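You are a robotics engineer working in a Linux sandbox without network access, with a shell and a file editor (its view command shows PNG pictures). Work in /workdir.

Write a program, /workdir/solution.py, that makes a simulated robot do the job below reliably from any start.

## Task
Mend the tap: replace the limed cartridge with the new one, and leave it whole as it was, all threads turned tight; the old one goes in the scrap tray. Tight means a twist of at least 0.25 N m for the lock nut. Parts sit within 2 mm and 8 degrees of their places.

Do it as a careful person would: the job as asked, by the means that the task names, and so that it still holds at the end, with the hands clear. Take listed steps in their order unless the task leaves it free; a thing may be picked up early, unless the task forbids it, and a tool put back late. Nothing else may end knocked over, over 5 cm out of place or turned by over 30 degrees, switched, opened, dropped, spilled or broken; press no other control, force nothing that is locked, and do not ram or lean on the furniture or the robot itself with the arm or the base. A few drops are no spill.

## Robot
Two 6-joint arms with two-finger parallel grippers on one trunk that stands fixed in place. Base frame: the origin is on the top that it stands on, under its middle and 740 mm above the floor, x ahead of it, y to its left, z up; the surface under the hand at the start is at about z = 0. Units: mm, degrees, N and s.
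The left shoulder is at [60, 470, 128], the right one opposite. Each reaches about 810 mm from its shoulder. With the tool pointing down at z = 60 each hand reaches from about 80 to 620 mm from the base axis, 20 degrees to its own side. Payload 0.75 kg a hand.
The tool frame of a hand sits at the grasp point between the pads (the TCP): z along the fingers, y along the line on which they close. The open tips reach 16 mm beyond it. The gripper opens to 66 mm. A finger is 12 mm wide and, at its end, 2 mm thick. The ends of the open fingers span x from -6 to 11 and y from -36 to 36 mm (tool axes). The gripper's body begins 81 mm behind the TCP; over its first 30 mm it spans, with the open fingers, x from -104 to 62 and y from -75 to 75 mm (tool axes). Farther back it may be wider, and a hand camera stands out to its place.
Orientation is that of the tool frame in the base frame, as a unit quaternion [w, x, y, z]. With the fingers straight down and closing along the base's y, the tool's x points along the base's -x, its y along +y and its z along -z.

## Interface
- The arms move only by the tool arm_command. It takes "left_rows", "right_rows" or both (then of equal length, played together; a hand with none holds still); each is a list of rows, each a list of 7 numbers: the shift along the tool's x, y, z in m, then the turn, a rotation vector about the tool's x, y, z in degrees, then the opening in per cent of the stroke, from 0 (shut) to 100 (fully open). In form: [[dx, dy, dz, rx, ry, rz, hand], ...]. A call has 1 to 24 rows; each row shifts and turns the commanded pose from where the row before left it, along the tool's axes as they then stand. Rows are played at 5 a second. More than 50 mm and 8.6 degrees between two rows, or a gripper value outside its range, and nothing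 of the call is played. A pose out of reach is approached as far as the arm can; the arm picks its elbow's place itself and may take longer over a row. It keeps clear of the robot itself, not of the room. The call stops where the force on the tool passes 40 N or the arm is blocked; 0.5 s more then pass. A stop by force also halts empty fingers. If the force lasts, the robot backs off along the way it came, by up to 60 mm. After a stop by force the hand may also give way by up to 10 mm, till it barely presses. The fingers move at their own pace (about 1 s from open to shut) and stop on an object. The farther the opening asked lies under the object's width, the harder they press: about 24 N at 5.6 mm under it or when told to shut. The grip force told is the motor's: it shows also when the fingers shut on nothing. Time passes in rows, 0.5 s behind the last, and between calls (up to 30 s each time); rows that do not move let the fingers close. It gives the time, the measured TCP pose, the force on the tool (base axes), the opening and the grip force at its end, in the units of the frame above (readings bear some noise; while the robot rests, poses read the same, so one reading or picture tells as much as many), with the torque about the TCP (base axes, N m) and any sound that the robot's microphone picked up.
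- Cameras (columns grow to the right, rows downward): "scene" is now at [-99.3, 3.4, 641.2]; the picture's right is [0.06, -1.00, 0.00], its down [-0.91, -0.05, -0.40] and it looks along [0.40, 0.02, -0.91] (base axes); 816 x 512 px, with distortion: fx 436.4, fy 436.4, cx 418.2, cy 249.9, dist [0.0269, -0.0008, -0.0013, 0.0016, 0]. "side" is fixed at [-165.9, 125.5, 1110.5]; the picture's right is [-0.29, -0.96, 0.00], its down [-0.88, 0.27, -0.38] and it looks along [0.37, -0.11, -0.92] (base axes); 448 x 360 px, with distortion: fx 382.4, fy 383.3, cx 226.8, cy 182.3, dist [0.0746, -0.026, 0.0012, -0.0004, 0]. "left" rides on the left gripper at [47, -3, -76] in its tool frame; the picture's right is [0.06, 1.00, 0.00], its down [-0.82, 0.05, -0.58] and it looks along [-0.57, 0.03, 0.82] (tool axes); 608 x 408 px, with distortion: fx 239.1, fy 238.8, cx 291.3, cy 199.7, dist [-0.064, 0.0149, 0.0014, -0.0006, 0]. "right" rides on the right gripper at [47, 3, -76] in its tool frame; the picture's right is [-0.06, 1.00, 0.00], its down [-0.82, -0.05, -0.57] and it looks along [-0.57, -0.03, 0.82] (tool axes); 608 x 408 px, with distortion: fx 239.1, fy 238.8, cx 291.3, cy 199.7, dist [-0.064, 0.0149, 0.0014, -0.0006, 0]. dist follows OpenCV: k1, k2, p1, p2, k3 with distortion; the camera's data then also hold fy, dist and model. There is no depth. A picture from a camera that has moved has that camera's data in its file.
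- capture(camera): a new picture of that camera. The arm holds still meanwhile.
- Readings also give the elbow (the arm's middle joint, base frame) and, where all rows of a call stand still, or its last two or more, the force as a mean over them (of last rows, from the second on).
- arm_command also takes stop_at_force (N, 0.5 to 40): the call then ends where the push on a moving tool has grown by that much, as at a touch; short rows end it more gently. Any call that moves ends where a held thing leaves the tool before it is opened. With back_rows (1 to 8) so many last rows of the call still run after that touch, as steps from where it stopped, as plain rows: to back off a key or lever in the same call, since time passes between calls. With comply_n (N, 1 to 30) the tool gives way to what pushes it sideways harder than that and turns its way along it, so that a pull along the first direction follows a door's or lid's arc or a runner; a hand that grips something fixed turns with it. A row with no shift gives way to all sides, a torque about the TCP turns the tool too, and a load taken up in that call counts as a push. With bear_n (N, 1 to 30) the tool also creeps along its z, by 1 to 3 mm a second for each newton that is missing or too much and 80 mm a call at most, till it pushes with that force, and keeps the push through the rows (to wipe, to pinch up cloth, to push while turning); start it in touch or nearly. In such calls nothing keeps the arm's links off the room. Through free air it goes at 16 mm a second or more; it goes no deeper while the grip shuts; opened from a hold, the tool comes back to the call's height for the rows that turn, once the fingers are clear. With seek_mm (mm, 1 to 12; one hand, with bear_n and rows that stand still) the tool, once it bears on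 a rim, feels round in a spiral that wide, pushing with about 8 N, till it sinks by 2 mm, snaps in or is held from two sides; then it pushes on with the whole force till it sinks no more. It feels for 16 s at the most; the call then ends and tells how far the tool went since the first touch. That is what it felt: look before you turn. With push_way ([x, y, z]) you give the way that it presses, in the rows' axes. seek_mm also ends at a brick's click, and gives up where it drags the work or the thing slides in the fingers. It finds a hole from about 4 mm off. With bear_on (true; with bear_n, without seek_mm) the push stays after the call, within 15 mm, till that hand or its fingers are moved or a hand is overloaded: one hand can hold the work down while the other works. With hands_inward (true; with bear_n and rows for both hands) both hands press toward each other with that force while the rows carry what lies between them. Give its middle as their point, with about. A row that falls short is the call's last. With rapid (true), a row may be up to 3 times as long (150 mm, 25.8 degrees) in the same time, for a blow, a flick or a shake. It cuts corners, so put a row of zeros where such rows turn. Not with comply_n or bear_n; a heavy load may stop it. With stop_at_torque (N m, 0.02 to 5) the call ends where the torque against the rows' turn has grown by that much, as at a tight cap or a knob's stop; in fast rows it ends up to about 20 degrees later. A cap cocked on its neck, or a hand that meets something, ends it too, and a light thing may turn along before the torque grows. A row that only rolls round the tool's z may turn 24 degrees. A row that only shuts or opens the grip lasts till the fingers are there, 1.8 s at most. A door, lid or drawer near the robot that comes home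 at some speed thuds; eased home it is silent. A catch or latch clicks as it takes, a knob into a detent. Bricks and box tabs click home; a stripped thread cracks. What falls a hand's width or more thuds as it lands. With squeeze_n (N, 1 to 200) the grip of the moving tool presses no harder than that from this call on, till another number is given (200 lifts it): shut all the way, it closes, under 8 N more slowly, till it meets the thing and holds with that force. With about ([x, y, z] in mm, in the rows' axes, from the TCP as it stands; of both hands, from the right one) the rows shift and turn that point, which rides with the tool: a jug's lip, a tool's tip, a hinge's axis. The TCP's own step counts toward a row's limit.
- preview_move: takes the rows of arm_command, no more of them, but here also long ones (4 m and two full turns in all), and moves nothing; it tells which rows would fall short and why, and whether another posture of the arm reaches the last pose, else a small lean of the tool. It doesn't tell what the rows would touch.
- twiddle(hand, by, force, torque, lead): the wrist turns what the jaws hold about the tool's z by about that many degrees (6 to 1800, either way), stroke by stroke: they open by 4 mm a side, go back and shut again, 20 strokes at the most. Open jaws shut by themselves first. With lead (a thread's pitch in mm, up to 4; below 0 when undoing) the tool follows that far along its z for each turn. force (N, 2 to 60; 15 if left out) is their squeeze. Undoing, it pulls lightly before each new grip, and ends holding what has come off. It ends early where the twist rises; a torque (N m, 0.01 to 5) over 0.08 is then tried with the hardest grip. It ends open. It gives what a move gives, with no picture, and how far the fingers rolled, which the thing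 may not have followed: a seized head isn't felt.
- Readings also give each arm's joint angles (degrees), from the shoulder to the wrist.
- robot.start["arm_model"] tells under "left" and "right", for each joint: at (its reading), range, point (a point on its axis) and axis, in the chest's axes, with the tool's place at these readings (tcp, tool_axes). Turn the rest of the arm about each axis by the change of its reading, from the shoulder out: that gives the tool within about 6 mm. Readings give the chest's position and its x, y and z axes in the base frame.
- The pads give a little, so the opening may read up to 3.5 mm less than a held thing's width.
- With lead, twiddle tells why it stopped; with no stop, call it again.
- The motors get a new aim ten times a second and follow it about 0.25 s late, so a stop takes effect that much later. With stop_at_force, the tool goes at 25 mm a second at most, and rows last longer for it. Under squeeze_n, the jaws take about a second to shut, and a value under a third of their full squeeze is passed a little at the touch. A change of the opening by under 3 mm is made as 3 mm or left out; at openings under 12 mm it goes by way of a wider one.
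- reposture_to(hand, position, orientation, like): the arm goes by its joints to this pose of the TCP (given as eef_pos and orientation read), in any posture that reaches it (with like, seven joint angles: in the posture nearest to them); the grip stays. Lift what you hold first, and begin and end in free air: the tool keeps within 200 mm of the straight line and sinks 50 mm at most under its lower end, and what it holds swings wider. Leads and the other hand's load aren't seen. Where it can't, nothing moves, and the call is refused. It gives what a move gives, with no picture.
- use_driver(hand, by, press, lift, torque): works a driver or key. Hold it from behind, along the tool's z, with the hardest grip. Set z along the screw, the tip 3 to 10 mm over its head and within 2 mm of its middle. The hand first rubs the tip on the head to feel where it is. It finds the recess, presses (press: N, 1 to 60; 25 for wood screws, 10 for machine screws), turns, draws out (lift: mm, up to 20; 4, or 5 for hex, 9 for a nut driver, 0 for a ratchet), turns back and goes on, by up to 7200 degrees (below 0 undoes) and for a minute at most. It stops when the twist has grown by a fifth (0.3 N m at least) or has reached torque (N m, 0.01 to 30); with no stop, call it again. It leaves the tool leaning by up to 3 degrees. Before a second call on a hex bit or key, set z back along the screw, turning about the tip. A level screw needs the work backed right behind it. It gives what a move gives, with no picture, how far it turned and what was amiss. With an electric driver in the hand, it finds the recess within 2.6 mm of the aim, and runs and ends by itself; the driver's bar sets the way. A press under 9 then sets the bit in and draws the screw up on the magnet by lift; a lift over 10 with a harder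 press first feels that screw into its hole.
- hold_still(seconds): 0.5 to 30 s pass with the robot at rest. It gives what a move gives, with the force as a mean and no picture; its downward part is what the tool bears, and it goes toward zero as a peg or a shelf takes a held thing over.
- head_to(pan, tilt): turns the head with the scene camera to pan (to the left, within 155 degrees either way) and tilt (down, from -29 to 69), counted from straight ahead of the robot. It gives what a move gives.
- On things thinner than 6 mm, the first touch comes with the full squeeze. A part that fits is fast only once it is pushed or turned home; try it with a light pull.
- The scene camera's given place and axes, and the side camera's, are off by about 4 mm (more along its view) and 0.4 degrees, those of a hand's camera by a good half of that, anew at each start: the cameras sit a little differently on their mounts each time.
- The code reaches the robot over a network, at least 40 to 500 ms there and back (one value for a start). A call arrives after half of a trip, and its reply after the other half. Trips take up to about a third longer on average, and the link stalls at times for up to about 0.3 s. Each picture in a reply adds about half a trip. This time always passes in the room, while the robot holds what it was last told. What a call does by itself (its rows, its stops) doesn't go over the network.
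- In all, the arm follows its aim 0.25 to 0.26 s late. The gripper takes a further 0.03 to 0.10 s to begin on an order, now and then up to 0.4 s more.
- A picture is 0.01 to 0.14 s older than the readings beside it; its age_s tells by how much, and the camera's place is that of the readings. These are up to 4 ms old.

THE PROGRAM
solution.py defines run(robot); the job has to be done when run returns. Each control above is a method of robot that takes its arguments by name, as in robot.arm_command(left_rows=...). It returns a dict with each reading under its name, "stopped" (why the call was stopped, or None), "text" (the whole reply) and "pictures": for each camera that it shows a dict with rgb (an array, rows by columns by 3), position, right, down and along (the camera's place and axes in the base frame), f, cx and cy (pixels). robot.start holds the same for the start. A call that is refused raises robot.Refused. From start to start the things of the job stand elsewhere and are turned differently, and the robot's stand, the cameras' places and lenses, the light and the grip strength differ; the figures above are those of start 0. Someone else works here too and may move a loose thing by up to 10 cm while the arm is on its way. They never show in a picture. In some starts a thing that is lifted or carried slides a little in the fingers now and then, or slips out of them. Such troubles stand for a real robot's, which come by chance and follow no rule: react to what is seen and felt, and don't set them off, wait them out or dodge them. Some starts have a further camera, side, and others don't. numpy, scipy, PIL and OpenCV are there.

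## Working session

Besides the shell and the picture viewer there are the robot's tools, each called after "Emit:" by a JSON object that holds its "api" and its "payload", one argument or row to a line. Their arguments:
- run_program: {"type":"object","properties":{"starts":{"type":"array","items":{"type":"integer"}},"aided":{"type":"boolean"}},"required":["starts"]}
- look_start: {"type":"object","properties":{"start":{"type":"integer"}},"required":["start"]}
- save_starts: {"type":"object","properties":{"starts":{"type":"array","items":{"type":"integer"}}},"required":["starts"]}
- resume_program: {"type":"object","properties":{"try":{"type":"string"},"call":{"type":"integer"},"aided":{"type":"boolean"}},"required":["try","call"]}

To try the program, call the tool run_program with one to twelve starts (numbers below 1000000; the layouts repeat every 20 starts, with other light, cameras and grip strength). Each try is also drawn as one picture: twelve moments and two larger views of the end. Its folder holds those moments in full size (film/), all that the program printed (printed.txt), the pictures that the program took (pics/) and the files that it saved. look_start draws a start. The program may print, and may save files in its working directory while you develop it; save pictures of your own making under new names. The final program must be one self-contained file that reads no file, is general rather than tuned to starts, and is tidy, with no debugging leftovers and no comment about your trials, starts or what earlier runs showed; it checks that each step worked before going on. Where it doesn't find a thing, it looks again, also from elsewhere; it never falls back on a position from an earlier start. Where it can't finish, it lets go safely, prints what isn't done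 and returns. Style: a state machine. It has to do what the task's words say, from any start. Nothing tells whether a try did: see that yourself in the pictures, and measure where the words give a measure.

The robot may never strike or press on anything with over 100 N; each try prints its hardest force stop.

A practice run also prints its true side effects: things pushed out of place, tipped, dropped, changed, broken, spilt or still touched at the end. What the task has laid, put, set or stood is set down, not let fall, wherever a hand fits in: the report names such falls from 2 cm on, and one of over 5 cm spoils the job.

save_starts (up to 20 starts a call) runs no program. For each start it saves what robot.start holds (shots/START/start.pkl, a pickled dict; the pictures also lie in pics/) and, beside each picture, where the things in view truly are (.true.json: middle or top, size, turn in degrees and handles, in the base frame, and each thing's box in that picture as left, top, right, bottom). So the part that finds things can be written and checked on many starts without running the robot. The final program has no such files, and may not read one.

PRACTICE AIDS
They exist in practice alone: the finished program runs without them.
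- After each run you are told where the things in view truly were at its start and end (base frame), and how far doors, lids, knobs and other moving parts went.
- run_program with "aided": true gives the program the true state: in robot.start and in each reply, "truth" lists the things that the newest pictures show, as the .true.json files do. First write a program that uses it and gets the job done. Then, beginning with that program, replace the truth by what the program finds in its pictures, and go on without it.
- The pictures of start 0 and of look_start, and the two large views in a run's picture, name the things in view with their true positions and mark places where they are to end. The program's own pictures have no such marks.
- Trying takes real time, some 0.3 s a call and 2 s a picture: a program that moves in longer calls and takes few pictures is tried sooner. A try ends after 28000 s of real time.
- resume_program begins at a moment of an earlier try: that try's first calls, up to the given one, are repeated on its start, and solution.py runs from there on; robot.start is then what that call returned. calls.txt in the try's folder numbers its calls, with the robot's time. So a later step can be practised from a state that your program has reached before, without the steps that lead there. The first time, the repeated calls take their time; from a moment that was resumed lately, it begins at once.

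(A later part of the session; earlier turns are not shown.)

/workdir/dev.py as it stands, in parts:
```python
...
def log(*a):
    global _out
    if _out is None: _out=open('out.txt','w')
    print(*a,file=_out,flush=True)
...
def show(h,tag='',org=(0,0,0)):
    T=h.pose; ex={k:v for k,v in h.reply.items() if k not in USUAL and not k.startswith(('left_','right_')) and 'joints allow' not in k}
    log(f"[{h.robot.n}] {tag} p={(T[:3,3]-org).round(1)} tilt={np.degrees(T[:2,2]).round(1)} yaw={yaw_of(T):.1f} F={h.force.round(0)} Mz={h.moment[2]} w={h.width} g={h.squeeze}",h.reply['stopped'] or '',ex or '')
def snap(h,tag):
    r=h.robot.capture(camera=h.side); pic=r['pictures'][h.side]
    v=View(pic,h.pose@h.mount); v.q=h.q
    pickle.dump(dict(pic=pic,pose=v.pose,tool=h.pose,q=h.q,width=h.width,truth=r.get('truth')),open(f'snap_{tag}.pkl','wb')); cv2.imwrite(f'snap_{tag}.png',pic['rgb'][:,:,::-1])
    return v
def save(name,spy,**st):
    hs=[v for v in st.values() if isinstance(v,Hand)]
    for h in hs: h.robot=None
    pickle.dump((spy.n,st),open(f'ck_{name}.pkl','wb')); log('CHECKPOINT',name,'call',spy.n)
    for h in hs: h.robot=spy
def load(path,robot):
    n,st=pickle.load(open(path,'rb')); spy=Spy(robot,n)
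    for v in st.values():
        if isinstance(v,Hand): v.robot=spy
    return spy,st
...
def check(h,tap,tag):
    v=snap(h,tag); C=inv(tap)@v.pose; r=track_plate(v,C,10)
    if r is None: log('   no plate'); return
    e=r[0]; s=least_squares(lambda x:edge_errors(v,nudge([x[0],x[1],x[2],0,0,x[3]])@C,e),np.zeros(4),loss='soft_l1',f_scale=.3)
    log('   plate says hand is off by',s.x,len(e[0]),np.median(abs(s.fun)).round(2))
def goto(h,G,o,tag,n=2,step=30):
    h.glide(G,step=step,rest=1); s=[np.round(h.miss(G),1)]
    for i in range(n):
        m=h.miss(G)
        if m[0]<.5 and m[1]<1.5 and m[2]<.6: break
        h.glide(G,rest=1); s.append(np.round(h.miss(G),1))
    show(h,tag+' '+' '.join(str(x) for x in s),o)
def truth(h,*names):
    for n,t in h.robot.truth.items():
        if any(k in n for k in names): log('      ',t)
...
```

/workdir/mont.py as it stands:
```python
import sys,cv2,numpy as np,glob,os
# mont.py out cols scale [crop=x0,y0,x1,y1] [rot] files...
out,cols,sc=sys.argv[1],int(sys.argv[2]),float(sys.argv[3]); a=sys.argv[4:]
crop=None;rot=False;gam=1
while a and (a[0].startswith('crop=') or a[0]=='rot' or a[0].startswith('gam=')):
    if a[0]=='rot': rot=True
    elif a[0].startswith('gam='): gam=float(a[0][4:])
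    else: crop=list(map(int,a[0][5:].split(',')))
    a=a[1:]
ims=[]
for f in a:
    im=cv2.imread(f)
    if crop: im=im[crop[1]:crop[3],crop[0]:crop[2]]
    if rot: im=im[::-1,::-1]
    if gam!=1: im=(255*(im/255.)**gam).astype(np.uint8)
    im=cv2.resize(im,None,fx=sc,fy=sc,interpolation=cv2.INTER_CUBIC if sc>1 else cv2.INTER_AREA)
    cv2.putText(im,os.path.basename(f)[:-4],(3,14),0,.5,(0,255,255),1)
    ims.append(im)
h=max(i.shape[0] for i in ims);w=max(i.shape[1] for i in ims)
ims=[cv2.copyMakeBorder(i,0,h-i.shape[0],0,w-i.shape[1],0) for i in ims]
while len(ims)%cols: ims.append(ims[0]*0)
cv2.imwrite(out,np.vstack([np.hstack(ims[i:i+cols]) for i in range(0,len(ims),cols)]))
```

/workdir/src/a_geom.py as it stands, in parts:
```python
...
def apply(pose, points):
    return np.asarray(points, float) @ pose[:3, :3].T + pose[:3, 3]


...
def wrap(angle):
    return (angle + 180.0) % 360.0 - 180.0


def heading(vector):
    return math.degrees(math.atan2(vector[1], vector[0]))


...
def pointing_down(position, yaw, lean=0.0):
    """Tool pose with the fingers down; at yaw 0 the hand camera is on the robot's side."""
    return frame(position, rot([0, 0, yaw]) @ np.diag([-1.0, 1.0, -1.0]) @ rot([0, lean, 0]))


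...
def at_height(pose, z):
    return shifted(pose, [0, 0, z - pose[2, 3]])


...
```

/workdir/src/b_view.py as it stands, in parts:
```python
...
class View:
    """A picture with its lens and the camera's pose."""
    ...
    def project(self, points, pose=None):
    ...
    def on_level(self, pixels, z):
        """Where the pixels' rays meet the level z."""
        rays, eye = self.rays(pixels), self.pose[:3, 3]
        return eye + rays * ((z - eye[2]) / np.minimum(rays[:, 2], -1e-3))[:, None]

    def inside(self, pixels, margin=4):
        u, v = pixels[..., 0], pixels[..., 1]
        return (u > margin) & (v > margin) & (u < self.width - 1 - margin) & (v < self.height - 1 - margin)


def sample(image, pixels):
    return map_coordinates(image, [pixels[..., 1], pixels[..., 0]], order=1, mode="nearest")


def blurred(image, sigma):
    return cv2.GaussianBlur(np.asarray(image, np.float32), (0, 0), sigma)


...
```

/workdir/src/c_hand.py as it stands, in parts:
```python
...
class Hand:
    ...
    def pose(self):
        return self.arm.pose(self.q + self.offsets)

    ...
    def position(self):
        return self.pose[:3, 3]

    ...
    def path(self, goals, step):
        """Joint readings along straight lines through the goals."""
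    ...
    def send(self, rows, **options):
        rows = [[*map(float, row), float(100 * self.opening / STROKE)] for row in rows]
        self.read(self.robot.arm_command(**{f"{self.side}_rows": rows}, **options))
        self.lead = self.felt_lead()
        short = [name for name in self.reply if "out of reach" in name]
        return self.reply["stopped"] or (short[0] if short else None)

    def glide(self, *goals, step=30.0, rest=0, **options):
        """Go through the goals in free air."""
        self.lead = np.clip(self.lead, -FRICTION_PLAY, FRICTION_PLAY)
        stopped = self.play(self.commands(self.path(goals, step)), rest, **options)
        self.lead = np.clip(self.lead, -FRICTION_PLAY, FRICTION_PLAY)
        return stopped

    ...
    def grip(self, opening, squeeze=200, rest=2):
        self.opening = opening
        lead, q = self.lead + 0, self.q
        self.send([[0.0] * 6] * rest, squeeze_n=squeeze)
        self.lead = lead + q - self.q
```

View /workdir/start0/pics/000_scene.png

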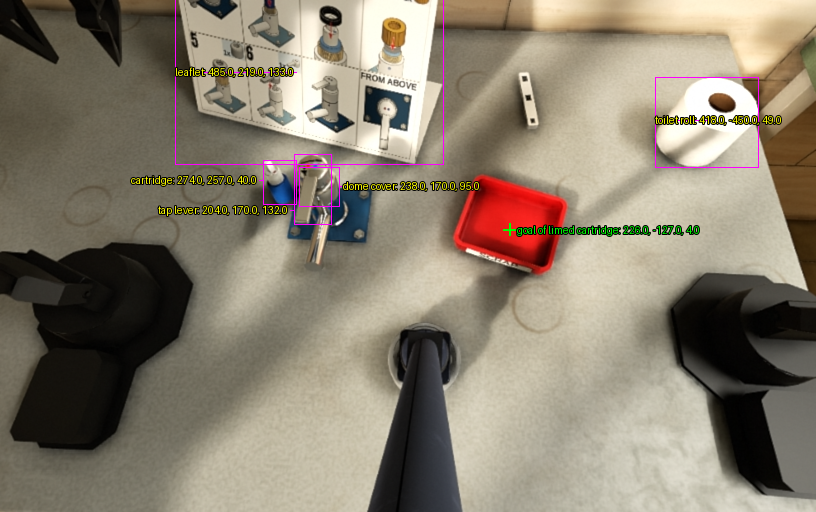

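View /workdir/v/m.png

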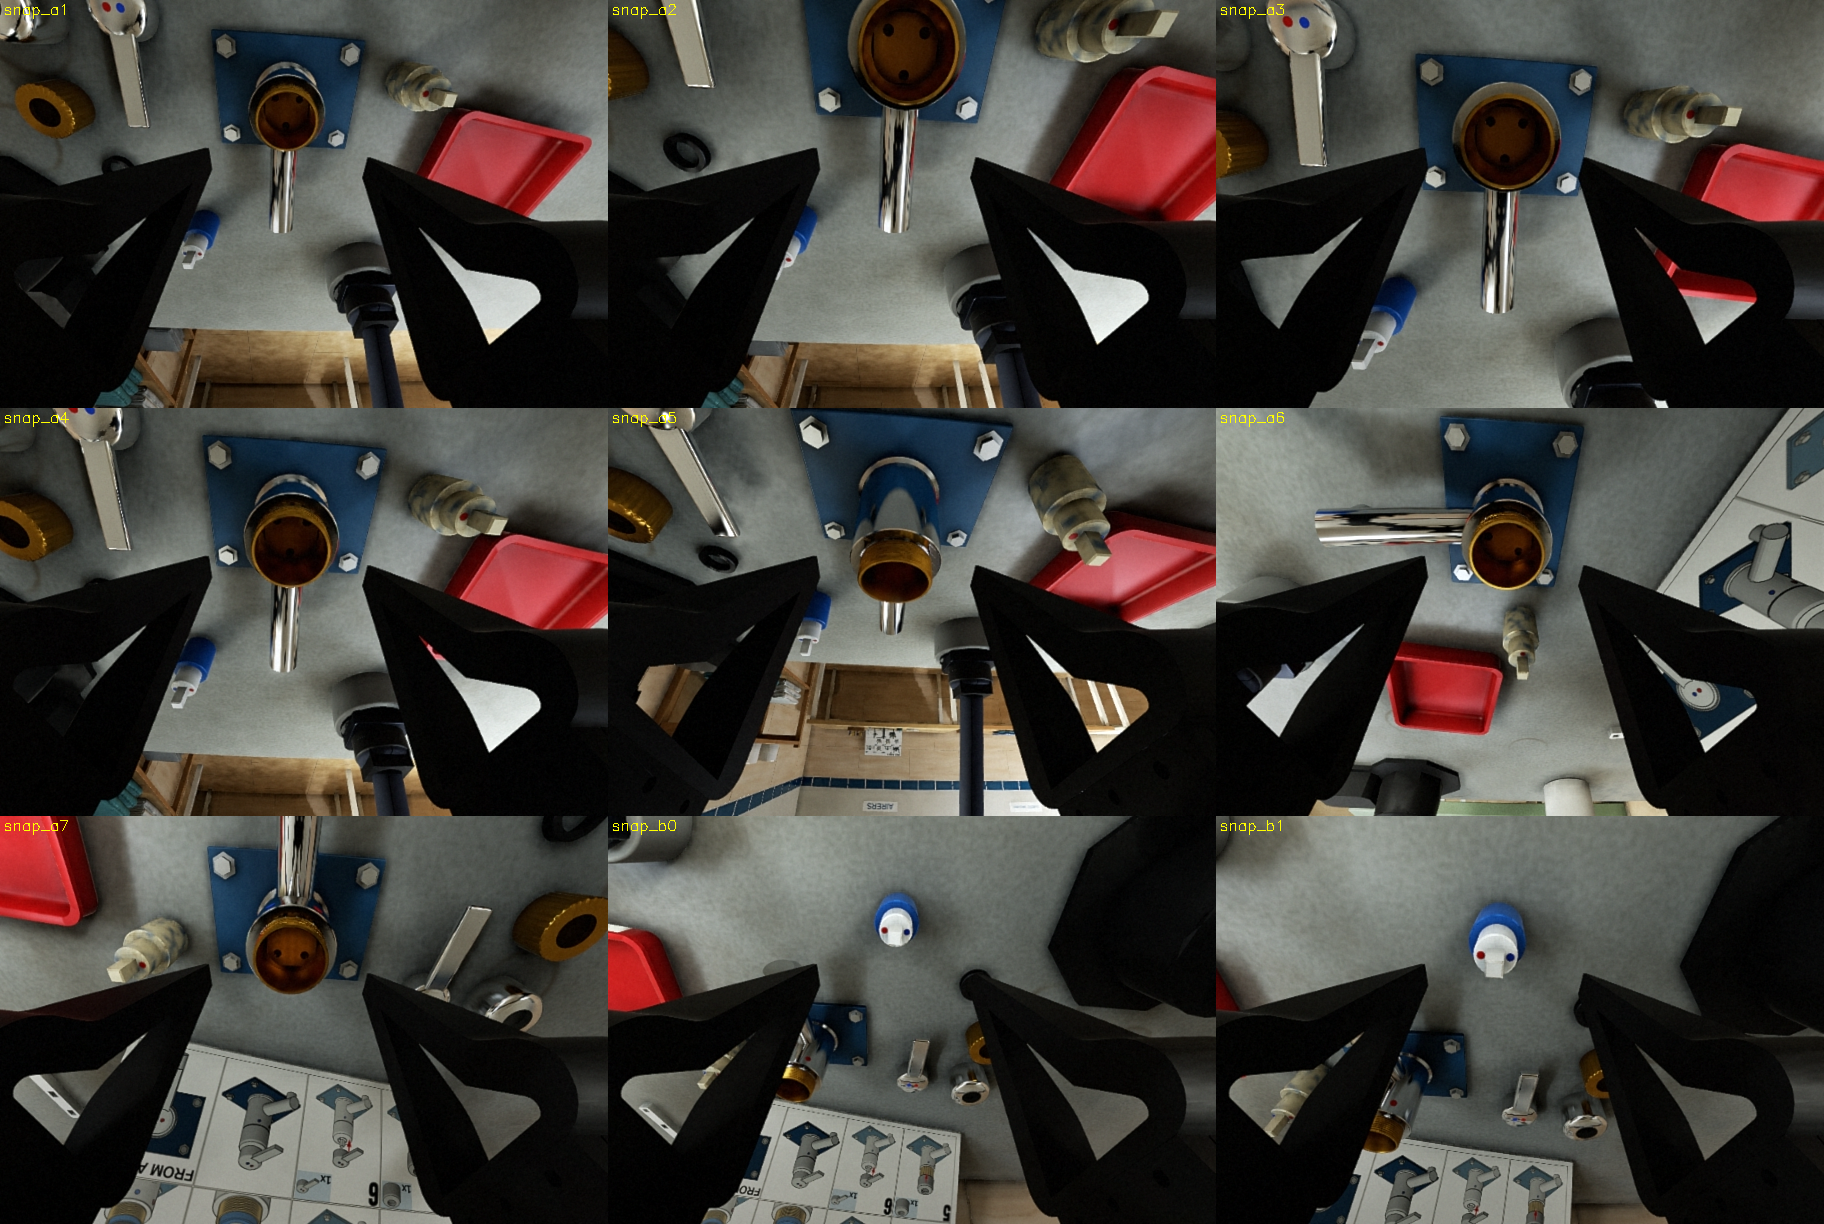

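```bash
cd /workdir && cat runs/010_start12/solution.py runs/010_start12/out.txt && python mont.py v/m.png 5 1.5 crop=170,20,420,260 runs/010_start12/snap_a[0-9].png runs/010_start12/snap_b[0-6].png
```

```text
import sys; sys.path.insert(0,'/workdir')
from dev import *
def run(robot):
    spy,st=load('/workdir/runs/009_start12/ck_free.pkl',robot); h,tap=st['h'],st['tap']; tap=shifted(tap,[.5,-1.2,0]); o=tap[:3,3]
    P=lambda x,y,z,yaw,lean=0: tap@pointing_down([x,y,z],yaw,lean)
    h.glide(at_height(h.pose,165),step=4,rest=1); show(h,'up',o); snap(h,'a0'); truth(h,'nut','ring')
    h.glide(P(-20,210,165,-180),rest=1); snap(h,'a1'); goto(h,P(-20,210,35,-180),o,'low',n=1)
    h.glide(P(-20,210,12,-180),step=2,stop_at_force=4); show(h,'touch',o)
    h.grip(66,rest=4)
    h.glide(P(-20,210,80,-180),step=10,rest=1); snap(h,'a2'); truth(h,'nut')
    h.glide(P(-20,210,175,-180),P(70,0,160,-180,-20),rest=2); check(h,tap,'a3')
    h.glide(P(100,0,150,-180,-40),rest=2); check(h,tap,'a4')
    h.glide(P(0,0,165,-180),P(0,0,165,-90),rest=2); check(h,tap,'a5')
    h.glide(P(0,0,165,0),rest=2); check(h,tap,'a6')
    goto(h,P(0,0,160,-180),o,'tap',n=1); check(h,tap,'a7'); goto(h,P(0,0,130,-180),o,'tap',step=10,n=1)
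    goto(h,P(0,0,111,-180),o,'ring',n=0,step=5); check(h,tap,'a8'); truth(h,'ring','lim')
    save('ring',spy,h=h,tap=tap)
    h.grip(0,rest=4,squeeze=12); show(h,'shut',o); check(h,tap,'a9')
    for z in (115,120,130,160): h.glide(P(0,0,z,-180),step=3,rest=1); show(h,'up',o)
    snap(h,'b0'); truth(h,'ring','lim')
    h.glide(P(-90,180,160,-180),rest=1); goto(h,P(-90,180,30,-180),o,'low',n=1)
    h.glide(P(-90,180,8,-180),step=2,stop_at_force=4); show(h,'touch',o); snap(h,'b1')
    h.grip(50,rest=2)
    h.glide(P(-90,180,70,-180),step=10,rest=1); snap(h,'b2'); truth(h,'ring')
    h.glide(P(-90,180,170,-180)); goto(h,P(0,0,160,-180),o,'tap',n=1); check(h,tap,'b3'); goto(h,P(0,0,135,-180),o,'tap',step=10,n=1)
    goto(h,P(0,0,113,-180),o,'cart',n=0,step=5); check(h,tap,'b4'); truth(h,'lim')
    save('cart',spy,h=h,tap=tap)
    h.grip(0,rest=4); show(h,'shut',o); check(h,tap,'b5')
    for z in (116,119,122,126,130,140,150,170): h.glide(P(0,0,z,-180),step=3,rest=1); show(h,'up',o)
    snap(h,'b6'); truth(h,'lim')
    save('cartup',spy,h=h,tap=tap)
[173] up p=[ -0.3   1.3 164.4] tilt=[0.1 0.2] yaw=59.3 F=[ 0. -0. -4.] Mz=-0.03 w=46.5 g=32.8  
       {'name': 'pressure ring', 'centre': [237.0, 120.0, 100.0], 'size': [35.0, 35.0, 9.0], 'yaw': -90.0, 'tilt': 0, 'foot_top_z': [95.0, 104.0]}
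       {'name': 'lock nut', 'centre': [235.0, 120.0, 157.0], 'size': [48.0, 48.0, 30.0], 'yaw': -177.0, 'tilt': 1, 'foot_top_z': [142.0, 173.0]}
[179] low [3.3 1.2 0.7] [3.  2.4 0.7] p=[-20.9 212.6  32.6] tilt=[-0.4  0.5] yaw=179.9 F=[-3.  2. -1.] Mz=0.02 w=46.5 g=32.9  
[180] touch p=[-21.7 212.9  24.2] tilt=[-0.6  0.5] yaw=-179.8 F=[-1.  0.  0.] Mz=0.03 w=46.5 g=32.8 stopped in row 6 (left hand): the force on the tool changed by as much as was asked; the commanded pose now lies on the row's line, as far along as the tool got {'stopped in row 6 (left hand)': "the force on the tool changed by as much as was asked; the commanded pose now lies on the row's line, as far along as the tool got"}
       {'name': 'lock nut', 'centre': [221.0, 334.0, 15.0], 'size': [48.0, 48.0, 30.0], 'yaw': -56.0, 'tilt': 0, 'foot_top_z': [0.0, 30.0]}
   plate says hand is off by [ 0.38 -1.54  1.56  0.08] 83 0.14
   plate says hand is off by [-0.12 -1.63  2.57  0.22] 85 0.12
   plate says hand is off by [ 0.12 -1.21 -0.79  0.19] 82 0.19
   plate says hand is off by [ 0.15 -1.07 -0.22  0.1 ] 91 0.19
[194] tap [1.4 3.1 0.6] [0.3 2.5 0.3] p=[ -0.3   0.  157.5] tilt=[-0.1  0.3] yaw=179.9 F=[ 3. -5.  1.] Mz=0.07 w=65.5 g=0.0  
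   plate says hand is off by [ 0.3  -1.07 -0.5  -0.1 ] 99 0.17
[197] tap [0.9 0.4 0.2] [1.  1.5 0.3] p=[  0.3   0.9 128.5] tilt=[-0.   0.3] yaw=179.6 F=[ 3. -5.  0.] Mz=-0.03 w=65.5 g=0.0  
[198] ring [0.1 0.3 0.2] p=[  0.1   0.  110.7] tilt=[0.1 0.1] yaw=-180.0 F=[1. 0. 2.] Mz=-0.04 w=65.5 g=0.1  
   plate says hand is off by [ 0.43 -0.94 -0.42  0.05] 91 0.18
       {'name': 'pressure ring', 'centre': [237.0, 120.0, 100.0], 'size': [35.0, 35.0, 9.0], 'yaw': -90.0, 'tilt': 0, 'foot_top_z': [95.0, 104.0]}
       {'name': 'limed cartridge', 'centre': [238.0, 120.0, 93.0], 'size': [35.0, 35.0, 80.0], 'yaw': -89.0, 'tilt': 0, 'foot_top_z': [54.0, 133.0]}
CHECKPOINT ring call 199
[200] shut p=[ -0.4   0.  108.8] tilt=[0.  0.2] yaw=-179.8 F=[ 2. -1.  1.] Mz=0.02 w=34.4 g=9.8  
   plate says hand is off by [ 0.54 -0.75 -0.55  0.07] 82 0.15
[202] up p=[ -0.6   0.3 113.3] tilt=[-0.1  0.2] yaw=-180.0 F=[ 0. -1. -4.] Mz=0.05 w=34.4 g=9.9  
[203] up p=[  0.4  -0.2 120.5] tilt=[-0.  -0.1] yaw=180.0 F=[-1. -1. -3.] Mz=0.08 w=34.4 g=9.7  
[204] up p=[ -0.3   0.7 129.5] tilt=[ 0.1 -0.2] yaw=179.8 F=[-0. -1. -3.] Mz=0.08 w=34.4 g=9.8  
[205] up p=[  0.4  -1.1 162.9] tilt=[ 0.1 -0.3] yaw=179.7 F=[ 0. -1. -2.] Mz=0.07 w=34.4 g=9.4  
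       {'name': 'pressure ring', 'centre': [238.0, 120.0, 154.0], 'size': [35.0, 35.0, 9.0], 'yaw': -90.0, 'tilt': 0, 'foot_top_z': [149.0, 158.0]}
       {'name': 'limed cartridge', 'centre': [238.0, 120.0, 93.0], 'size': [35.0, 35.0, 80.0], 'yaw': -89.0, 'tilt': 0, 'foot_top_z': [54.0, 133.0]}
[209] low [3.7 1.8 0.2] [1.6 2.  0.4] p=[-90.2 181.7  28. ] tilt=[0.  0.1] yaw=-179.8 F=[0. 3. 1.] Mz=-0.06 w=34.4 g=9.8  
[210] touch p=[-90.6 182.1  15.7] tilt=[-0.4  0.8] yaw=-179.7 F=[ 0. -1. -0.] Mz=0.05 w=34.4 g=10.5 stopped in row 8 (left hand): the force on the tool changed by as much as was asked; the commanded pose now lies on the row's line, as far along as the tool got {'stopped in row 8 (left hand)': "the force on the tool changed by as much as was asked; the commanded pose now lies on the row's line, as far along as the tool got"}
       {'name': 'pressure ring', 'centre': [150.0, 305.0, 5.0], 'size': [35.0, 35.0, 9.0], 'yaw': -90.0, 'tilt': 0, 'foot_top_z': [0.0, 9.0]}
[217] tap [1.7 1.  0.1] [0.9 1.  0.3] p=[  0.7  -0.6 161. ] tilt=[-0.1  0.2] yaw=179.9 F=[ 1. -1. -0.] Mz=-0.06 w=50.4 g=0.0  
   plate says hand is off by [ 0.27 -1.11 -0.23 -0.03] 100 0.18
[220] tap [2.1 0.8 0.4] [0.4 0.5 0.2] p=[ -0.3   0.2 134.5] tilt=[-0.1  0.1] yaw=179.8 F=[ 4. -4.  0.] Mz=-0.09 w=50.4 g=0.0  
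[221] cart [0.9 0.6 0.1] p=[ -0.8   0.4 112.4] tilt=[-0.1 -0.1] yaw=179.8 F=[ 1. -0.  2.] Mz=0.07 w=50.4 g=0.0  
   plate says hand is off by [ 0.63 -0.56 -0.6   0.09] 84 0.19
       {'name': 'limed cartridge', 'centre': [238.0, 120.0, 93.0], 'size': [35.0, 35.0, 80.0], 'yaw': -89.0, 'tilt': 0, 'foot_top_z': [54.0, 133.0]}
CHECKPOINT cart call 222
[223] shut p=[ -1.4   0.1 111.9] tilt=[-0.2 -0.1] yaw=179.7 F=[-0. -1.  5.] Mz=0.05 w=22.6 g=33.4  
   plate says hand is off by [ 0.67 -0.96 -0.4   0.12] 84 0.16
[225] up p=[ -1.2  -0.2 114.7] tilt=[-0.2  0.1] yaw=179.7 F=[-2.  0. -4.] Mz=0.03 w=22.6 g=33.2  
[226] up p=[ -0.5  -0.3 118.9] tilt=[-0.3  0.3] yaw=179.7 F=[-1. -1. -3.] Mz=-0.02 w=22.6 g=32.8  
[227] up p=[ -0.7  -0.4 120.6] tilt=[-0.2  0.1] yaw=179.7 F=[-1. -3. -3.] Mz=-0.05 w=22.6 g=33.1  
[228] up p=[ -0.9  -0.3 126.4] tilt=[ 0.  -0.2] yaw=-180.0 F=[-2. -1. -5.] Mz=-0.02 w=22.6 g=33.3  
[229] up p=[ -0.7  -0.3 129.6] tilt=[-0.1 -0.1] yaw=180.0 F=[-3. -0. -4.] Mz=0.12 w=22.6 g=32.7  
[230] up p=[ -0.6  -0.2 142.7] tilt=[ 0.  -0.2] yaw=179.8 F=[-2. -0. -4.] Mz=0.09 w=22.6 g=33.4  
[231] up p=[  4.5   1.9 153.2] tilt=[ 0.8 -0.2] yaw=180.0 F=[-1. -1. -3.] Mz=0.11 w=22.6 g=33.4  
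[232] up p=[  3.8   0.9 172.4] tilt=[ 0.7 -0.4] yaw=-180.0 F=[ 1. -0. -4.] Mz=-0.07 w=22.6 g=33.3  
       {'name': 'limed cartridge', 'centre': [243.0, 121.0, 154.0], 'size': [35.0, 35.0, 80.0], 'yaw': -89.0, 'tilt': 1, 'foot_top_z': [114.0, 194.0]}
CHECKPOINT cartup call 233
```

View /workdir/v/m.png

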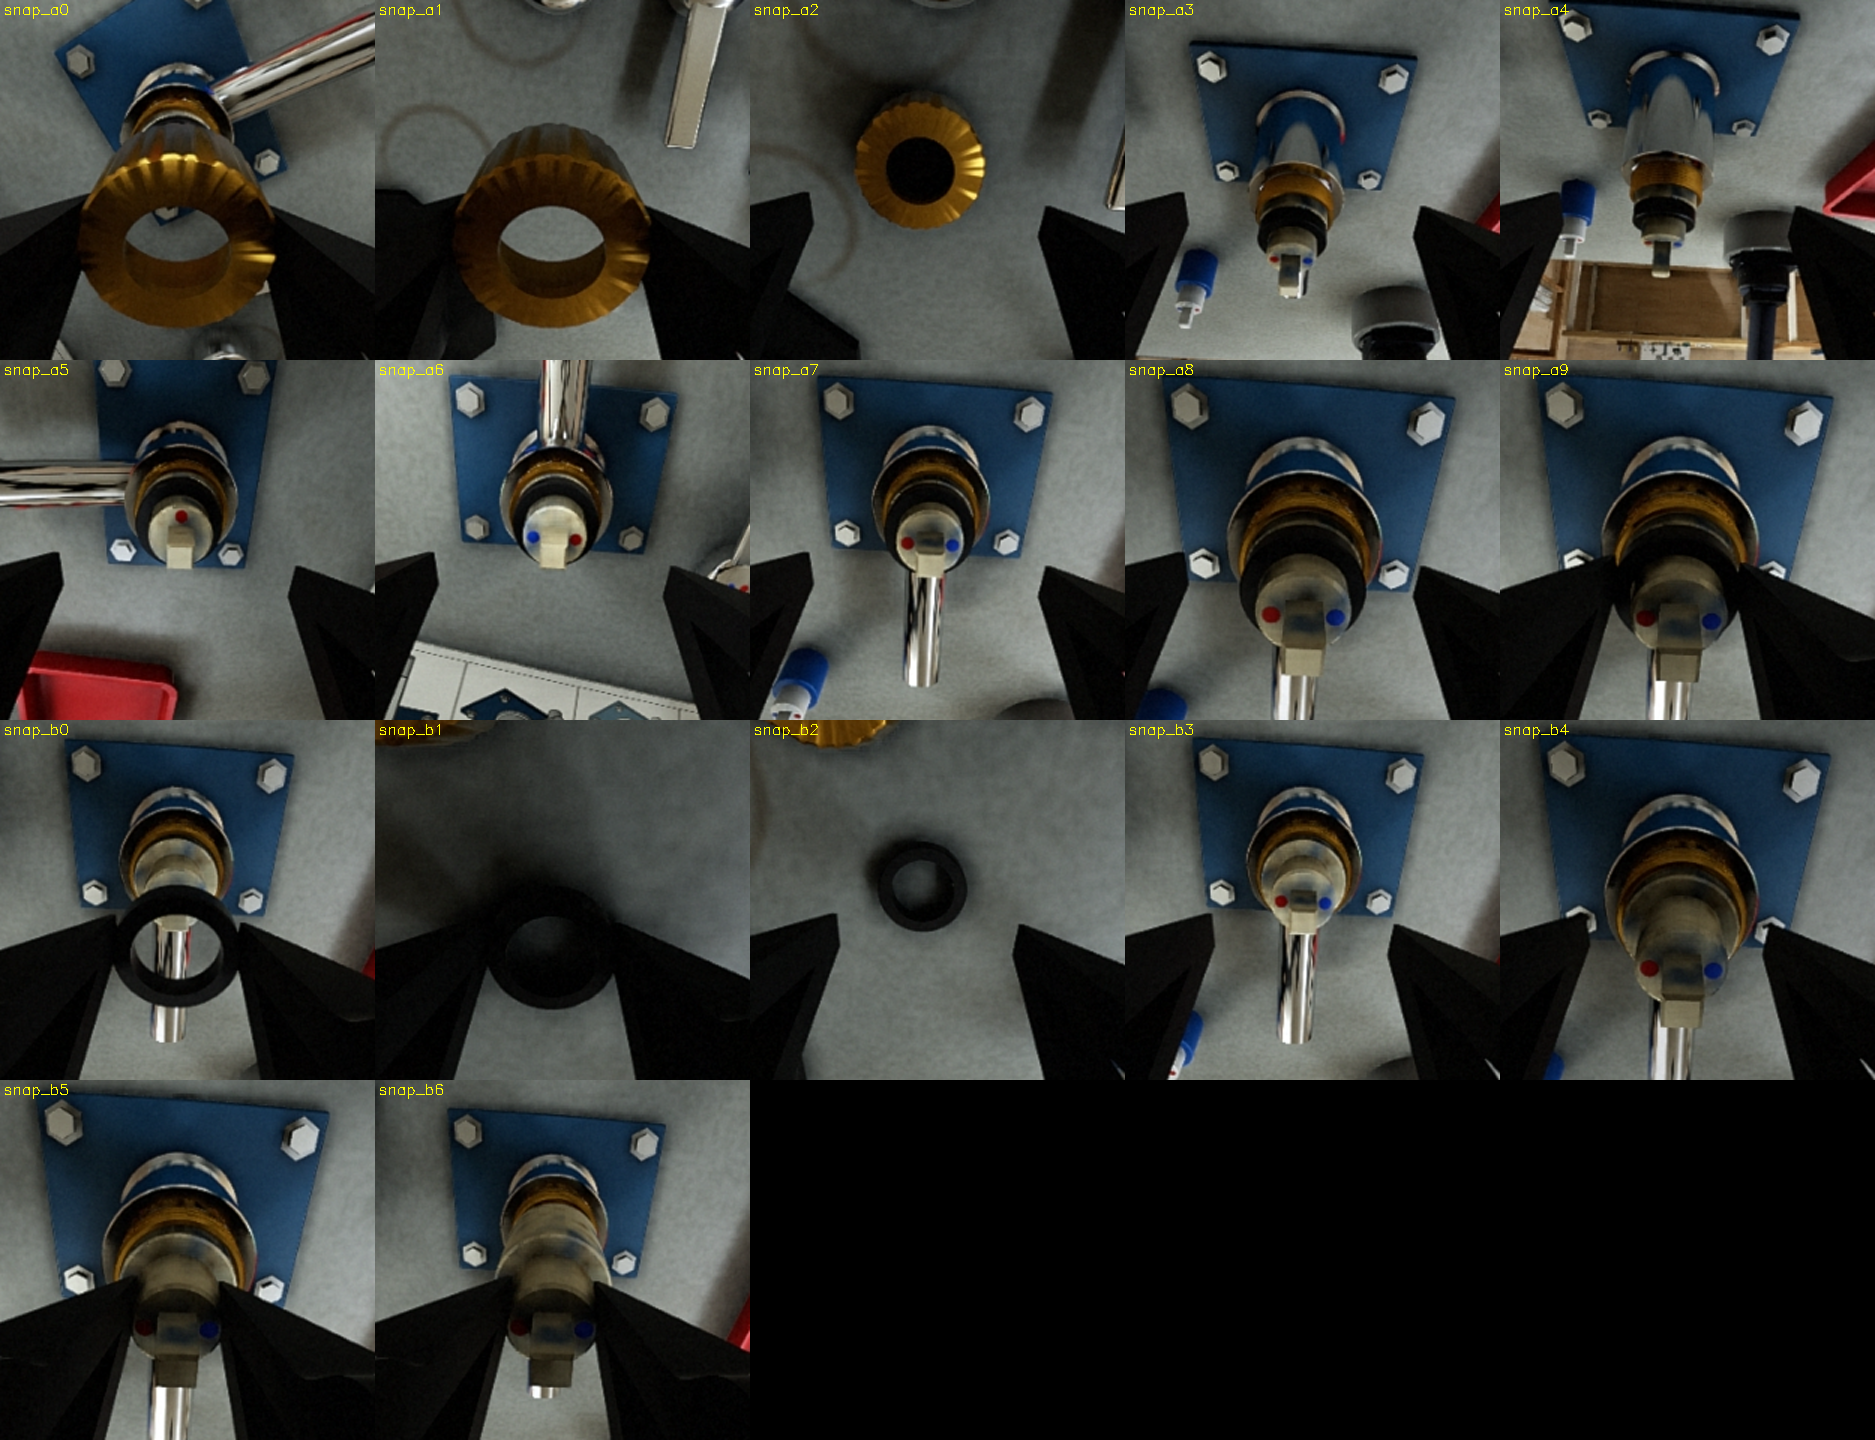

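```bash
cd /workdir && cat > src/d_parts.py <<'EOF'


# ---------------------------------------------------------------- finding things


def flat_grid(centre, half, pitch):
    """Points of a level square round the centre; x goes with the columns and y with the rows."""
    span = np.arange(-half, half + pitch / 2, pitch)
    x, y = np.meshgrid(span, span)
    return np.stack([x, y, 0 * x], -1) + centre


def find_dots(view, camera, centre, apart, radius, reach):
    """The pixels of a red and a blue dot on a level face near the centre; None if they are not there."""
    pitch = 0.25
    grid = flat_grid(centre, reach + apart / 2 + 2 * radius, pitch)
    pixels = view.project(grid, camera)
    red, green, blue = (sample(part, pixels) + 4 for part in (view.red, view.green, view.blue))
    total = red + green + blue
    tints = [(red - np.maximum(green, blue)) / total, (blue - np.maximum(red, green)) / total]
    spots = []
    for tint in tints:
        tint = np.maximum(tint, 0) * view.inside(pixels, 1)
        size = radius / pitch
        blob = blurred(tint, 0.5 * size) - blurred(tint, 1.3 * size)
        rows, columns = np.nonzero((blob == cv2.dilate(blob, np.ones((9, 9)))) & (blob > 0.03))
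        spots.append([(blob[r, c], r, c) for r, c in zip(rows, columns)])
    pairs = [(min(a[0], b[0]) + 0.2 * (a[0] + b[0]), a, b) for a in spots[0] for b in spots[1]
             if abs(math.dist(a[1:], b[1:]) * pitch / apart - 1) < 0.2]
    if not pairs:
        return None
    found = []
    for tint, (_, r, c) in zip(tints, max(pairs)[1:]):
        middle = grid[r, c]
        for _ in range(3):
            near = norm(grid - middle, axis=2) < 1.35 * radius
            top = np.percentile(tint[near], 85)
            weight = np.clip(tint - 0.35 * top, 0, 0.3 * top) * near
            middle = (grid * weight[..., None]).sum((0, 1)) / (weight.sum() + 1e-9)
        found.append(view.project(middle, camera))
    return np.array(found)
EOF
cat > t1.py <<'EOF'
from dev import *
import pickle
def V(p):
    d=pickle.load(open(p,'rb')); v=View(d['pic'],d['pose']); v.tool=d['tool']; v.q=d['q']; return v
n,st=pickle.load(open('runs/011_start12/ck_new.pkl','rb')); tap=st['tap']; print(tap)
def tri(vs,px):
    out=[]
    for k in range(2):
        f=lambda x:np.concatenate([v.project(x)-p[k] for v,p in zip(vs,px)])
        s=least_squares(f,vs[0].on_level(px[0][k],100)[0]); out.append(s.x); print(s.x,s.fun)
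    return np.array(out)
vs=[];px=[]
for t in 'a3 a4 a6 a7 a8 a9 b3 b4 b5'.split():
    v=V(f'runs/010_start12/snap_{t}.pkl'); p=find_dots(v,v.pose,tap[:3,3]+[0,0,116],17,2.2,6)
    if p is None: print(t,None); continue
    w=apply(inv(tap),v.on_level(p,116)); print(t,w[:,:2].ravel(),w.mean(0),norm(w[0]-w[1]),heading(w[0]-w[1]), 'tool',apply(inv(v.tool),v.on_level(p,116)).ravel()); vs.append(v); px.append(p)
print(apply(inv(tap),tri(vs,px)))
vs=[];px=[]
for t in 'b0 b1 b2 b3 b4 b5 b6'.split():
    v=V(f'runs/011_start12/snap_{t}.pkl'); p=find_dots(v,v.pose,np.array([82,215,62.]),17,2.2,15)
    if p is None: print(t,None); continue
    w=v.on_level(p,62); print(t,w[:,:2].ravel(),w.mean(0),norm(w[0]-w[1]),heading(w[0]-w[1])); vs.append(v); px.append(p)
tri(vs,px)
EOF
python t1.py
```

```text
[[  1.     0.     0.   238.1 ]
 [ -0.     1.     0.   121.56]
 [  0.     0.     1.     0.  ]
 [  0.     0.     0.     1.  ]]
a3 [ 2.44  9.78  2.54 -6.15] [  2.49   1.82 116.  ] 15.932582051261422 90.35650214990099 tool [-46.8  -12.06  63.21 -46.68   3.88  62.99]
a4 [ 8.38 10.29  8.16 -5.21] [  8.27   2.54 116.  ] 15.497870032549123 89.18673161988626 tool [-49.57 -14.1   83.01 -49.73   1.4   83.17]
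a6 [ 0.89  7.45  0.89 -8.44] [  0.89  -0.5  116.  ] 15.888561635497888 89.98777348694206 tool [-0.79  7.8  49.61 -0.67 -8.09 49.64]
a7 [-0.21  8.1  -0.04 -7.84] [ -0.13   0.13 116.  ] 15.940395647117217 90.62517359467017 tool [ 0.14 -7.83 41.54  0.3   8.11 41.45]
a8 [-0.05  7.88  0.14 -7.99] [  0.04  -0.05 116.  ] 15.871900779517661 90.70419557960693 tool [-0.09 -7.89 -5.28  0.05  7.98 -5.31]
a9 [-0.18  7.77 -0.08 -8.14] [ -0.13  -0.19 116.  ] 15.913822057325438 90.35010930617712 tool [ 0.24 -7.79 -7.21  0.24  8.12 -7.26]
b3 [ 0.08  8.13  0.28 -7.82] [  0.18   0.15 116.  ] 15.947311489375 90.71487449478909 tool [-0.54 -8.52 45.03 -0.37  7.42 44.97]
b4 [-0.02  7.62  0.21 -8.28] [  0.1   -0.33 116.  ] 15.897756830852249 90.84682913695653 tool [ 0.79 -7.19 -3.57  1.02  8.7  -3.55]
b5 [-0.04  8.55  0.22 -7.55] [  0.09   0.5  116.  ] 16.101392339126363 90.90099488053627 tool [ 1.31 -8.49 -4.14  1.59  7.61 -4.11]
[237.96 129.72 115.45] [ 2.39  1.65  3.1   2.88  1.4  -2.06 -0.04 -0.48 -0.62 -0.59 -0.93 -0.93 -0.    0.05 -1.34 -0.52  1.17 -0.44]
[238.12 113.7  115.53] [ 2.2   1.64  2.91  2.8   1.13 -1.66  0.03 -0.48 -0.44 -0.49 -0.8  -1.05  0.01  0.09 -1.23 -0.34  0.7  -0.24]
[[ -0.17   8.16 115.45]
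 [  0.05  -7.86 115.53]]
b0 [ 81.82 206.21  82.07 222.49] [ 81.94 214.35  62.  ] 16.281485960590732 -90.88430512052221
b1 [ 82.08 205.52  82.47 221.82] [ 82.27 213.67  62.  ] 16.302500393292483 -91.37563697057931
b2 [ 81.84 206.08  82.12 222.42] [ 81.98 214.25  62.  ] 16.342004277184042 -90.97490172880231
b3 None
b4 None
b5 [ 78.64 206.2   78.85 222.56] [ 78.74 214.38  62.  ] 16.368684134626708 -90.71089936860233
b6 None
[ 80.73 206.33  66.56] [-0.18  0.27  0.77  0.75 -0.1  -1.03  0.52 -0.33]
[ 80.99 222.07  66.73] [-0.35  0.35  0.8   0.67 -0.01 -0.97  0.53 -0.33]
```

```bash
cd /workdir && cat > solution.py <<'EOF'
import sys; sys.path.insert(0,'/workdir')
from dev import *
def dots(h,guess,tag,reach=8):
    v=snap(h,tag); p=find_dots(v,v.pose,np.array(guess,float),16,2.2,reach)
    z=guess[2]
    for _ in range(3):
        w=v.on_level(p,z); eye=v.pose[2,3]; z=eye-(eye-z)*16/norm(w[0]-w[1])
    w=v.on_level(p,z); t=apply(inv(h.pose),w)
    log('   dots',w.mean(0),heading(w[0]-w[1]),'tool',t.mean(0),heading(t[0]-t[1]))
    return w.mean(0),heading(w[0]-w[1])
def run(robot):
    spy,st=load('/workdir/runs/011_start12/ck_new.pkl',robot); h,tap=st['h'],st['tap']; o=tap[:3,3]
    P=lambda x,y,z,yaw,lean=0: tap@pointing_down([x,y,z],yaw,lean)
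    c,a=dots(h,[82,215,62],'a0',15); yaw=wrap(a+90)
    goto(h,pointing_down(c+[0,0,30],yaw),0,'over',step=10,n=1); c,a=dots(h,c,'a1')
    goto(h,pointing_down(c+[0,0,-3],yaw),0,'at',step=5,n=0); c,a=dots(h,c,'a2')
    h.grip(0,rest=4); show(h,'shut'); c,a=dots(h,c,'a3')
    held=apply(inv(h.pose),c)
    h.glide(at_height(h.pose,170),step=15,rest=1); dots(h,apply(h.pose,held),'a4'); truth(h,'cartridge')
    h.glide(P(0,0,170,-180),rest=1); goto(h,P(0,0,160,-180),o,'tap',n=2,step=5); check(h,tap,'a5'); c,a=dots(h,apply(h.pose,held),'a6'); truth(h,'cartridge')
    save('overbore',spy,h=h,tap=tap)
    for z in (152,148,144,140,130,120,115,110,106):
        s=h.glide(P(0,0,z,-180),step=2,stop_at_force=8); show(h,f'down {z}',o)
        if s: snap(h,f'b{z}'); truth(h,'cartridge')
    c,a=dots(h,apply(h.pose,held),'a7'); truth(h,'cartridge')
    save('inbore',spy,h=h,tap=tap)
EOF
```

```text
(no output)
```

Emit:
{"api": "resume_program", "payload": {
  "try": "011_start12",
  "call": 270,
  "aided": true
}}

```text
start 12: the program ran to its end; ended at 423 s after 29 calls; force stops 0; side effects: mx cartridge is still touched; picture: runs/012_start12/film.png
truly, at the start (base frame, mm): cartridge middle [82.0, 215.0, 40.0], turned 89.0 degrees; dome cover middle [238.0, 120.0, 95.0], turned -90.0 degrees; tap lever middle [204.0, 120.0, 132.0], turned -90.0 degrees; scrap tray top [168.0, -110.0, 4.0], turned -97.0 degrees; toilet roll middle [418.0, -500.0, 49.0], turned -11.0 degrees; leaflet middle [507.0, 131.0, 133.0], turned -102.0 degrees; airer arm middle [498.0, -220.0, 6.0], turned 6.0 degrees
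truly, at the end (base frame, mm): cartridge middle [238.0, 121.0, 97.0], turned -82.0 degrees; pressure ring middle [150.0, 305.0, 5.0], turned -90.0 degrees; dome cover middle [299.0, 329.0, 19.0], turned -89.0 degrees; tap lever middle [265.0, 250.0, 17.0], turned -91.0 degrees; lock nut middle [221.0, 334.0, 15.0], turned -56.0 degrees; limed cartridge middle [258.0, 11.0, 40.0], turned -89.0 degrees; scrap tray top [168.0, -110.0, 4.0], turned -97.0 degrees; leaflet middle [507.0, 131.0, 133.0], turned -102.0 degrees; scrap tray middle [168.0, -110.0, 15.0], turned -97.0 degrees; toilet roll middle [418.0, -500.0, 49.0], turned -11.0 degrees; airer arm middle [498.0, -220.0, 6.0], turned 6.0 degrees
```

```bash
cd /workdir && cat $(ls -d runs/*/ | tail -1)out.txt | cut -c1-260
```

```text
   dots [ 81.18 213.75  64.88] -91.30718711179213 tool [ 0.93 -2.71 43.85] -88.80004825077643
[273] over [1.3 1.5 0.4] [0.6 0.6 0.4] p=[ 80.8 214.2  94.3] tilt=[0.4 0.2] yaw=-1.5 F=[ 1.  0. -3.] Mz=-0.07 w=65.9 g=0.2  
   dots [ 81.42 213.67  64.42] -91.02384765086458 tool [-0.49 -0.56 29.91] -90.49925510748552
[275] at [1.2 0.  0.3] p=[ 80.3 214.1  61.4] tilt=[0.2 0.1] yaw=-1.5 F=[-1. -0.  2.] Mz=-0.05 w=65.9 g=0.1  
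   dots [ 81.32 213.11  64.46] -91.37750150685464 tool [-1.04 -0.91 -3.02] -90.14110205534391
[277] shut p=[ 80.3 214.6  60.5] tilt=[0.1 0.4] yaw=-1.5 F=[-1.  0.  2.] Mz=-0.01 w=22.6 g=33.3  
   dots [ 81.47 214.28  64.97] -90.11626339749907 tool [-1.22 -0.3  -4.51] -91.34508123651864
   dots [ 82.02 216.29 174.61] -90.30971617098287 tool [-1.18 -0.3  -4.63] -91.08904208930717
       {'name': 'cartridge', 'centre': [82.0, 218.0, 149.0], 'size': [35.0, 35.0, 80.0], 'yaw': 89.0, 'tilt': 1, 'foot_top_z': [109.0, 189.0]}
       {'name': 'limed cartridge', 'centre': [258.0, 11.0, 40.0], 'size': [35.0, 35.0, 80.0], 'yaw': -89.0, 'tilt': 0, 'foot_top_z': [0.0, 80.0]}
[285] tap [2.1 2.  0.4] [0.8 0.6 0.1] [0.7 2.  0.2] p=[  0.4   0.6 158. ] tilt=[0.  0.2] yaw=179.9 F=[ 3. -4.  1.] Mz=-0.08 w=22.4 g=32.7  
   plate says hand is off by [ 0.37 -0.91 -0.43  0.05] 92 0.17
   dots [236.98 122.58 161.46] 97.73715317266264 tool [-1.48 -0.43 -3.51] -97.79391739672411
       {'name': 'cartridge', 'centre': [237.0, 122.0, 139.0], 'size': [35.0, 35.0, 80.0], 'yaw': -82.0, 'tilt': 1, 'foot_top_z': [99.0, 179.0]}
       {'name': 'limed cartridge', 'centre': [258.0, 11.0, 40.0], 'size': [35.0, 35.0, 80.0], 'yaw': -89.0, 'tilt': 0, 'foot_top_z': [0.0, 80.0]}
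CHECKPOINT overbore call 287
[288] down 152 p=[ -1.1   0.1 148.6] tilt=[-0.   0.5] yaw=179.9 F=[ 1. -2.  0.] Mz=0.08 w=22.4 g=33.2  
[289] down 148 p=[ -2.3   0.6 145.8] tilt=[-0.4  0.5] yaw=179.3 F=[ 2. -6.  0.] Mz=0.09 w=22.4 g=32.9  
[290] down 144 p=[  0.2  -0.4 144.1] tilt=[-0.1 -0.1] yaw=179.6 F=[ 2. -4.  0.] Mz=-0.04 w=22.4 g=33.1  
[291] down 140 p=[  0.5   0.2 139. ] tilt=[ 0.  -0.3] yaw=-179.8 F=[ 1. -1.  2.] Mz=-0.08 w=22.4 g=32.8  
[292] down 130 p=[  0.   -0.2 130.4] tilt=[0.1 0. ] yaw=179.8 F=[ 2. -3.  2.] Mz=0.09 w=22.4 g=33.1  
[293] down 120 p=[  0.3  -0.1 119.6] tilt=[0.1 0. ] yaw=179.7 F=[ 1. -3.  3.] Mz=0.02 w=22.4 g=33.3  
[294] down 115 p=[  0.4  -0.1 115.5] tilt=[ 0.2 -0.1] yaw=179.7 F=[ 0. -2.  4.] Mz=0.04 w=22.4 g=33.2  
[295] down 110 p=[  0.7   0.  115.2] tilt=[ 0.1 -0.3] yaw=179.9 F=[ 0. -2.  3.] Mz=-0.04 w=22.4 g=32.8 stopped in row 3 (left hand): the force on the tool changed by as much as was asked; the commanded pose now lies on the row's line, as far along as the tool 
       {'name': 'cartridge', 'centre': [238.0, 121.0, 97.0], 'size': [35.0, 35.0, 80.0], 'yaw': -82.0, 'tilt': 1, 'foot_top_z': [56.0, 137.0]}
       {'name': 'limed cartridge', 'centre': [258.0, 11.0, 40.0], 'size': [35.0, 35.0, 80.0], 'yaw': -89.0, 'tilt': 0, 'foot_top_z': [0.0, 80.0]}
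[297] down 106 p=[  0.7  -0.  115.1] tilt=[ 0.3 -0.3] yaw=179.8 F=[ 1. -1.  1.] Mz=-0.01 w=22.4 g=33.0 stopped in row 5 (left hand): the force on the tool changed by as much as was asked; the commanded pose now lies on the row's line, as far along as the tool 
       {'name': 'cartridge', 'centre': [238.0, 121.0, 97.0], 'size': [35.0, 35.0, 80.0], 'yaw': -82.0, 'tilt': 1, 'foot_top_z': [56.0, 137.0]}
       {'name': 'limed cartridge', 'centre': [258.0, 11.0, 40.0], 'size': [35.0, 35.0, 80.0], 'yaw': -89.0, 'tilt': 0, 'foot_top_z': [0.0, 80.0]}
   dots [237.23 121.89 118.57] 97.508888946583 tool [-1.54 -0.35 -3.44] -97.74582403212446
       {'name': 'cartridge', 'centre': [238.0, 121.0, 97.0], 'size': [35.0, 35.0, 80.0], 'yaw': -82.0, 'tilt': 1, 'foot_top_z': [56.0, 137.0]}
       {'name': 'limed cartridge', 'centre': [258.0, 11.0, 40.0], 'size': [35.0, 35.0, 80.0], 'yaw': -89.0, 'tilt': 0, 'foot_top_z': [0.0, 80.0]}
CHECKPOINT inbore call 299
```

```bash
cd /workdir && cat >> dev.py <<'EOF'
def dots(h,guess,tag,reach=8,apart=16):
    v=snap(h,tag); p=find_dots(v,v.pose,np.array(guess,float),apart,2.2,reach)
    z=guess[2]
    for _ in range(3):
        w=v.on_level(p,z); eye=v.pose[2,3]; z=eye-(eye-z)*apart/norm(w[0]-w[1])
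    w=v.on_level(p,z); t=apply(inv(h.pose),w)
    log('   dots',w.mean(0),heading(w[0]-w[1]),'tool',t.mean(0),heading(t[0]-t[1]))
    return w.mean(0),heading(w[0]-w[1])
def tpos(h,name): return np.array(h.robot.truth[name]['centre'],float)
EOF
cat > solution.py <<'EOF'
import sys; sys.path.insert(0,'/workdir')
from dev import *
def run(robot):
    spy,st=load('/workdir/runs/012_start12/ck_inbore.pkl',robot); h,tap=st['h'],st['tap']; o=tap[:3,3]
    P=lambda x,y,z,yaw,lean=0: tap@pointing_down([x,y,z],yaw,lean)
    h.send([[0,0,0,0,0,0]]*2,bear_n=5); show(h,'bear',o)
    for i in range(7):
        h.send([[0,0,0,0,0,1]]*2,bear_n=5); show(h,'turn',o); snap(h,'t'); truth(h,'Xcartridge'); log(h.robot.truth['cartridge'])
        if h.position[2]<113.3: break
    h.send([[0,0,0,0,0,0]]*4,bear_n=10); show(h,'bear',o); dots(h,o+[0,0,115.5],'a0'); log(h.robot.truth['cartridge'])
    h.grip(50,rest=2); h.glide(P(0,0,130,-180),step=4); h.glide(P(0,0,170,-180),rest=1); dots(h,o+[0,0,115.5],'a1'); log(h.robot.truth['cartridge'])
    save('seated',spy,h=h,tap=tap)
    # ring
    h.glide(P(-90,182,170,-180),rest=1); snap(h,'r0'); goto(h,P(-90,182,70,-180),o,'low',n=1); snap(h,'r1')
    goto(h,P(-90,182,40,-180),o,'low',n=0,step=5); snap(h,'r2')
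    h.glide(P(-90,182,8,-180),step=2,stop_at_force=4); show(h,'touch',o); snap(h,'r3')
    h.glide(P(-90,182,17,-180),step=2); h.grip(0,rest=4,squeeze=12); show(h,'shut',o); snap(h,'r4')
    h.glide(P(-90,182,80,-180),step=10,rest=1); snap(h,'r5'); truth(h,'ring')
    h.glide(P(-90,182,165,-180),rest=1); snap(h,'r6')
    h.glide(P(0,0,165,-180),rest=1); goto(h,P(0,0,155,-180),o,'tap',n=1,step=5); check(h,tap,'r7'); truth(h,'ring')
    goto(h,P(0,0,137,-180),o,'tap',n=0,step=3); check(h,tap,'r8'); truth(h,'ring')
    save('ringover',spy,h=h,tap=tap)
    s=h.glide(P(0,0,105,-180),step=2,stop_at_force=6); show(h,f'down',o); snap(h,'r9'); truth(h,'ring')
EOF
```

```text
(no output)
```

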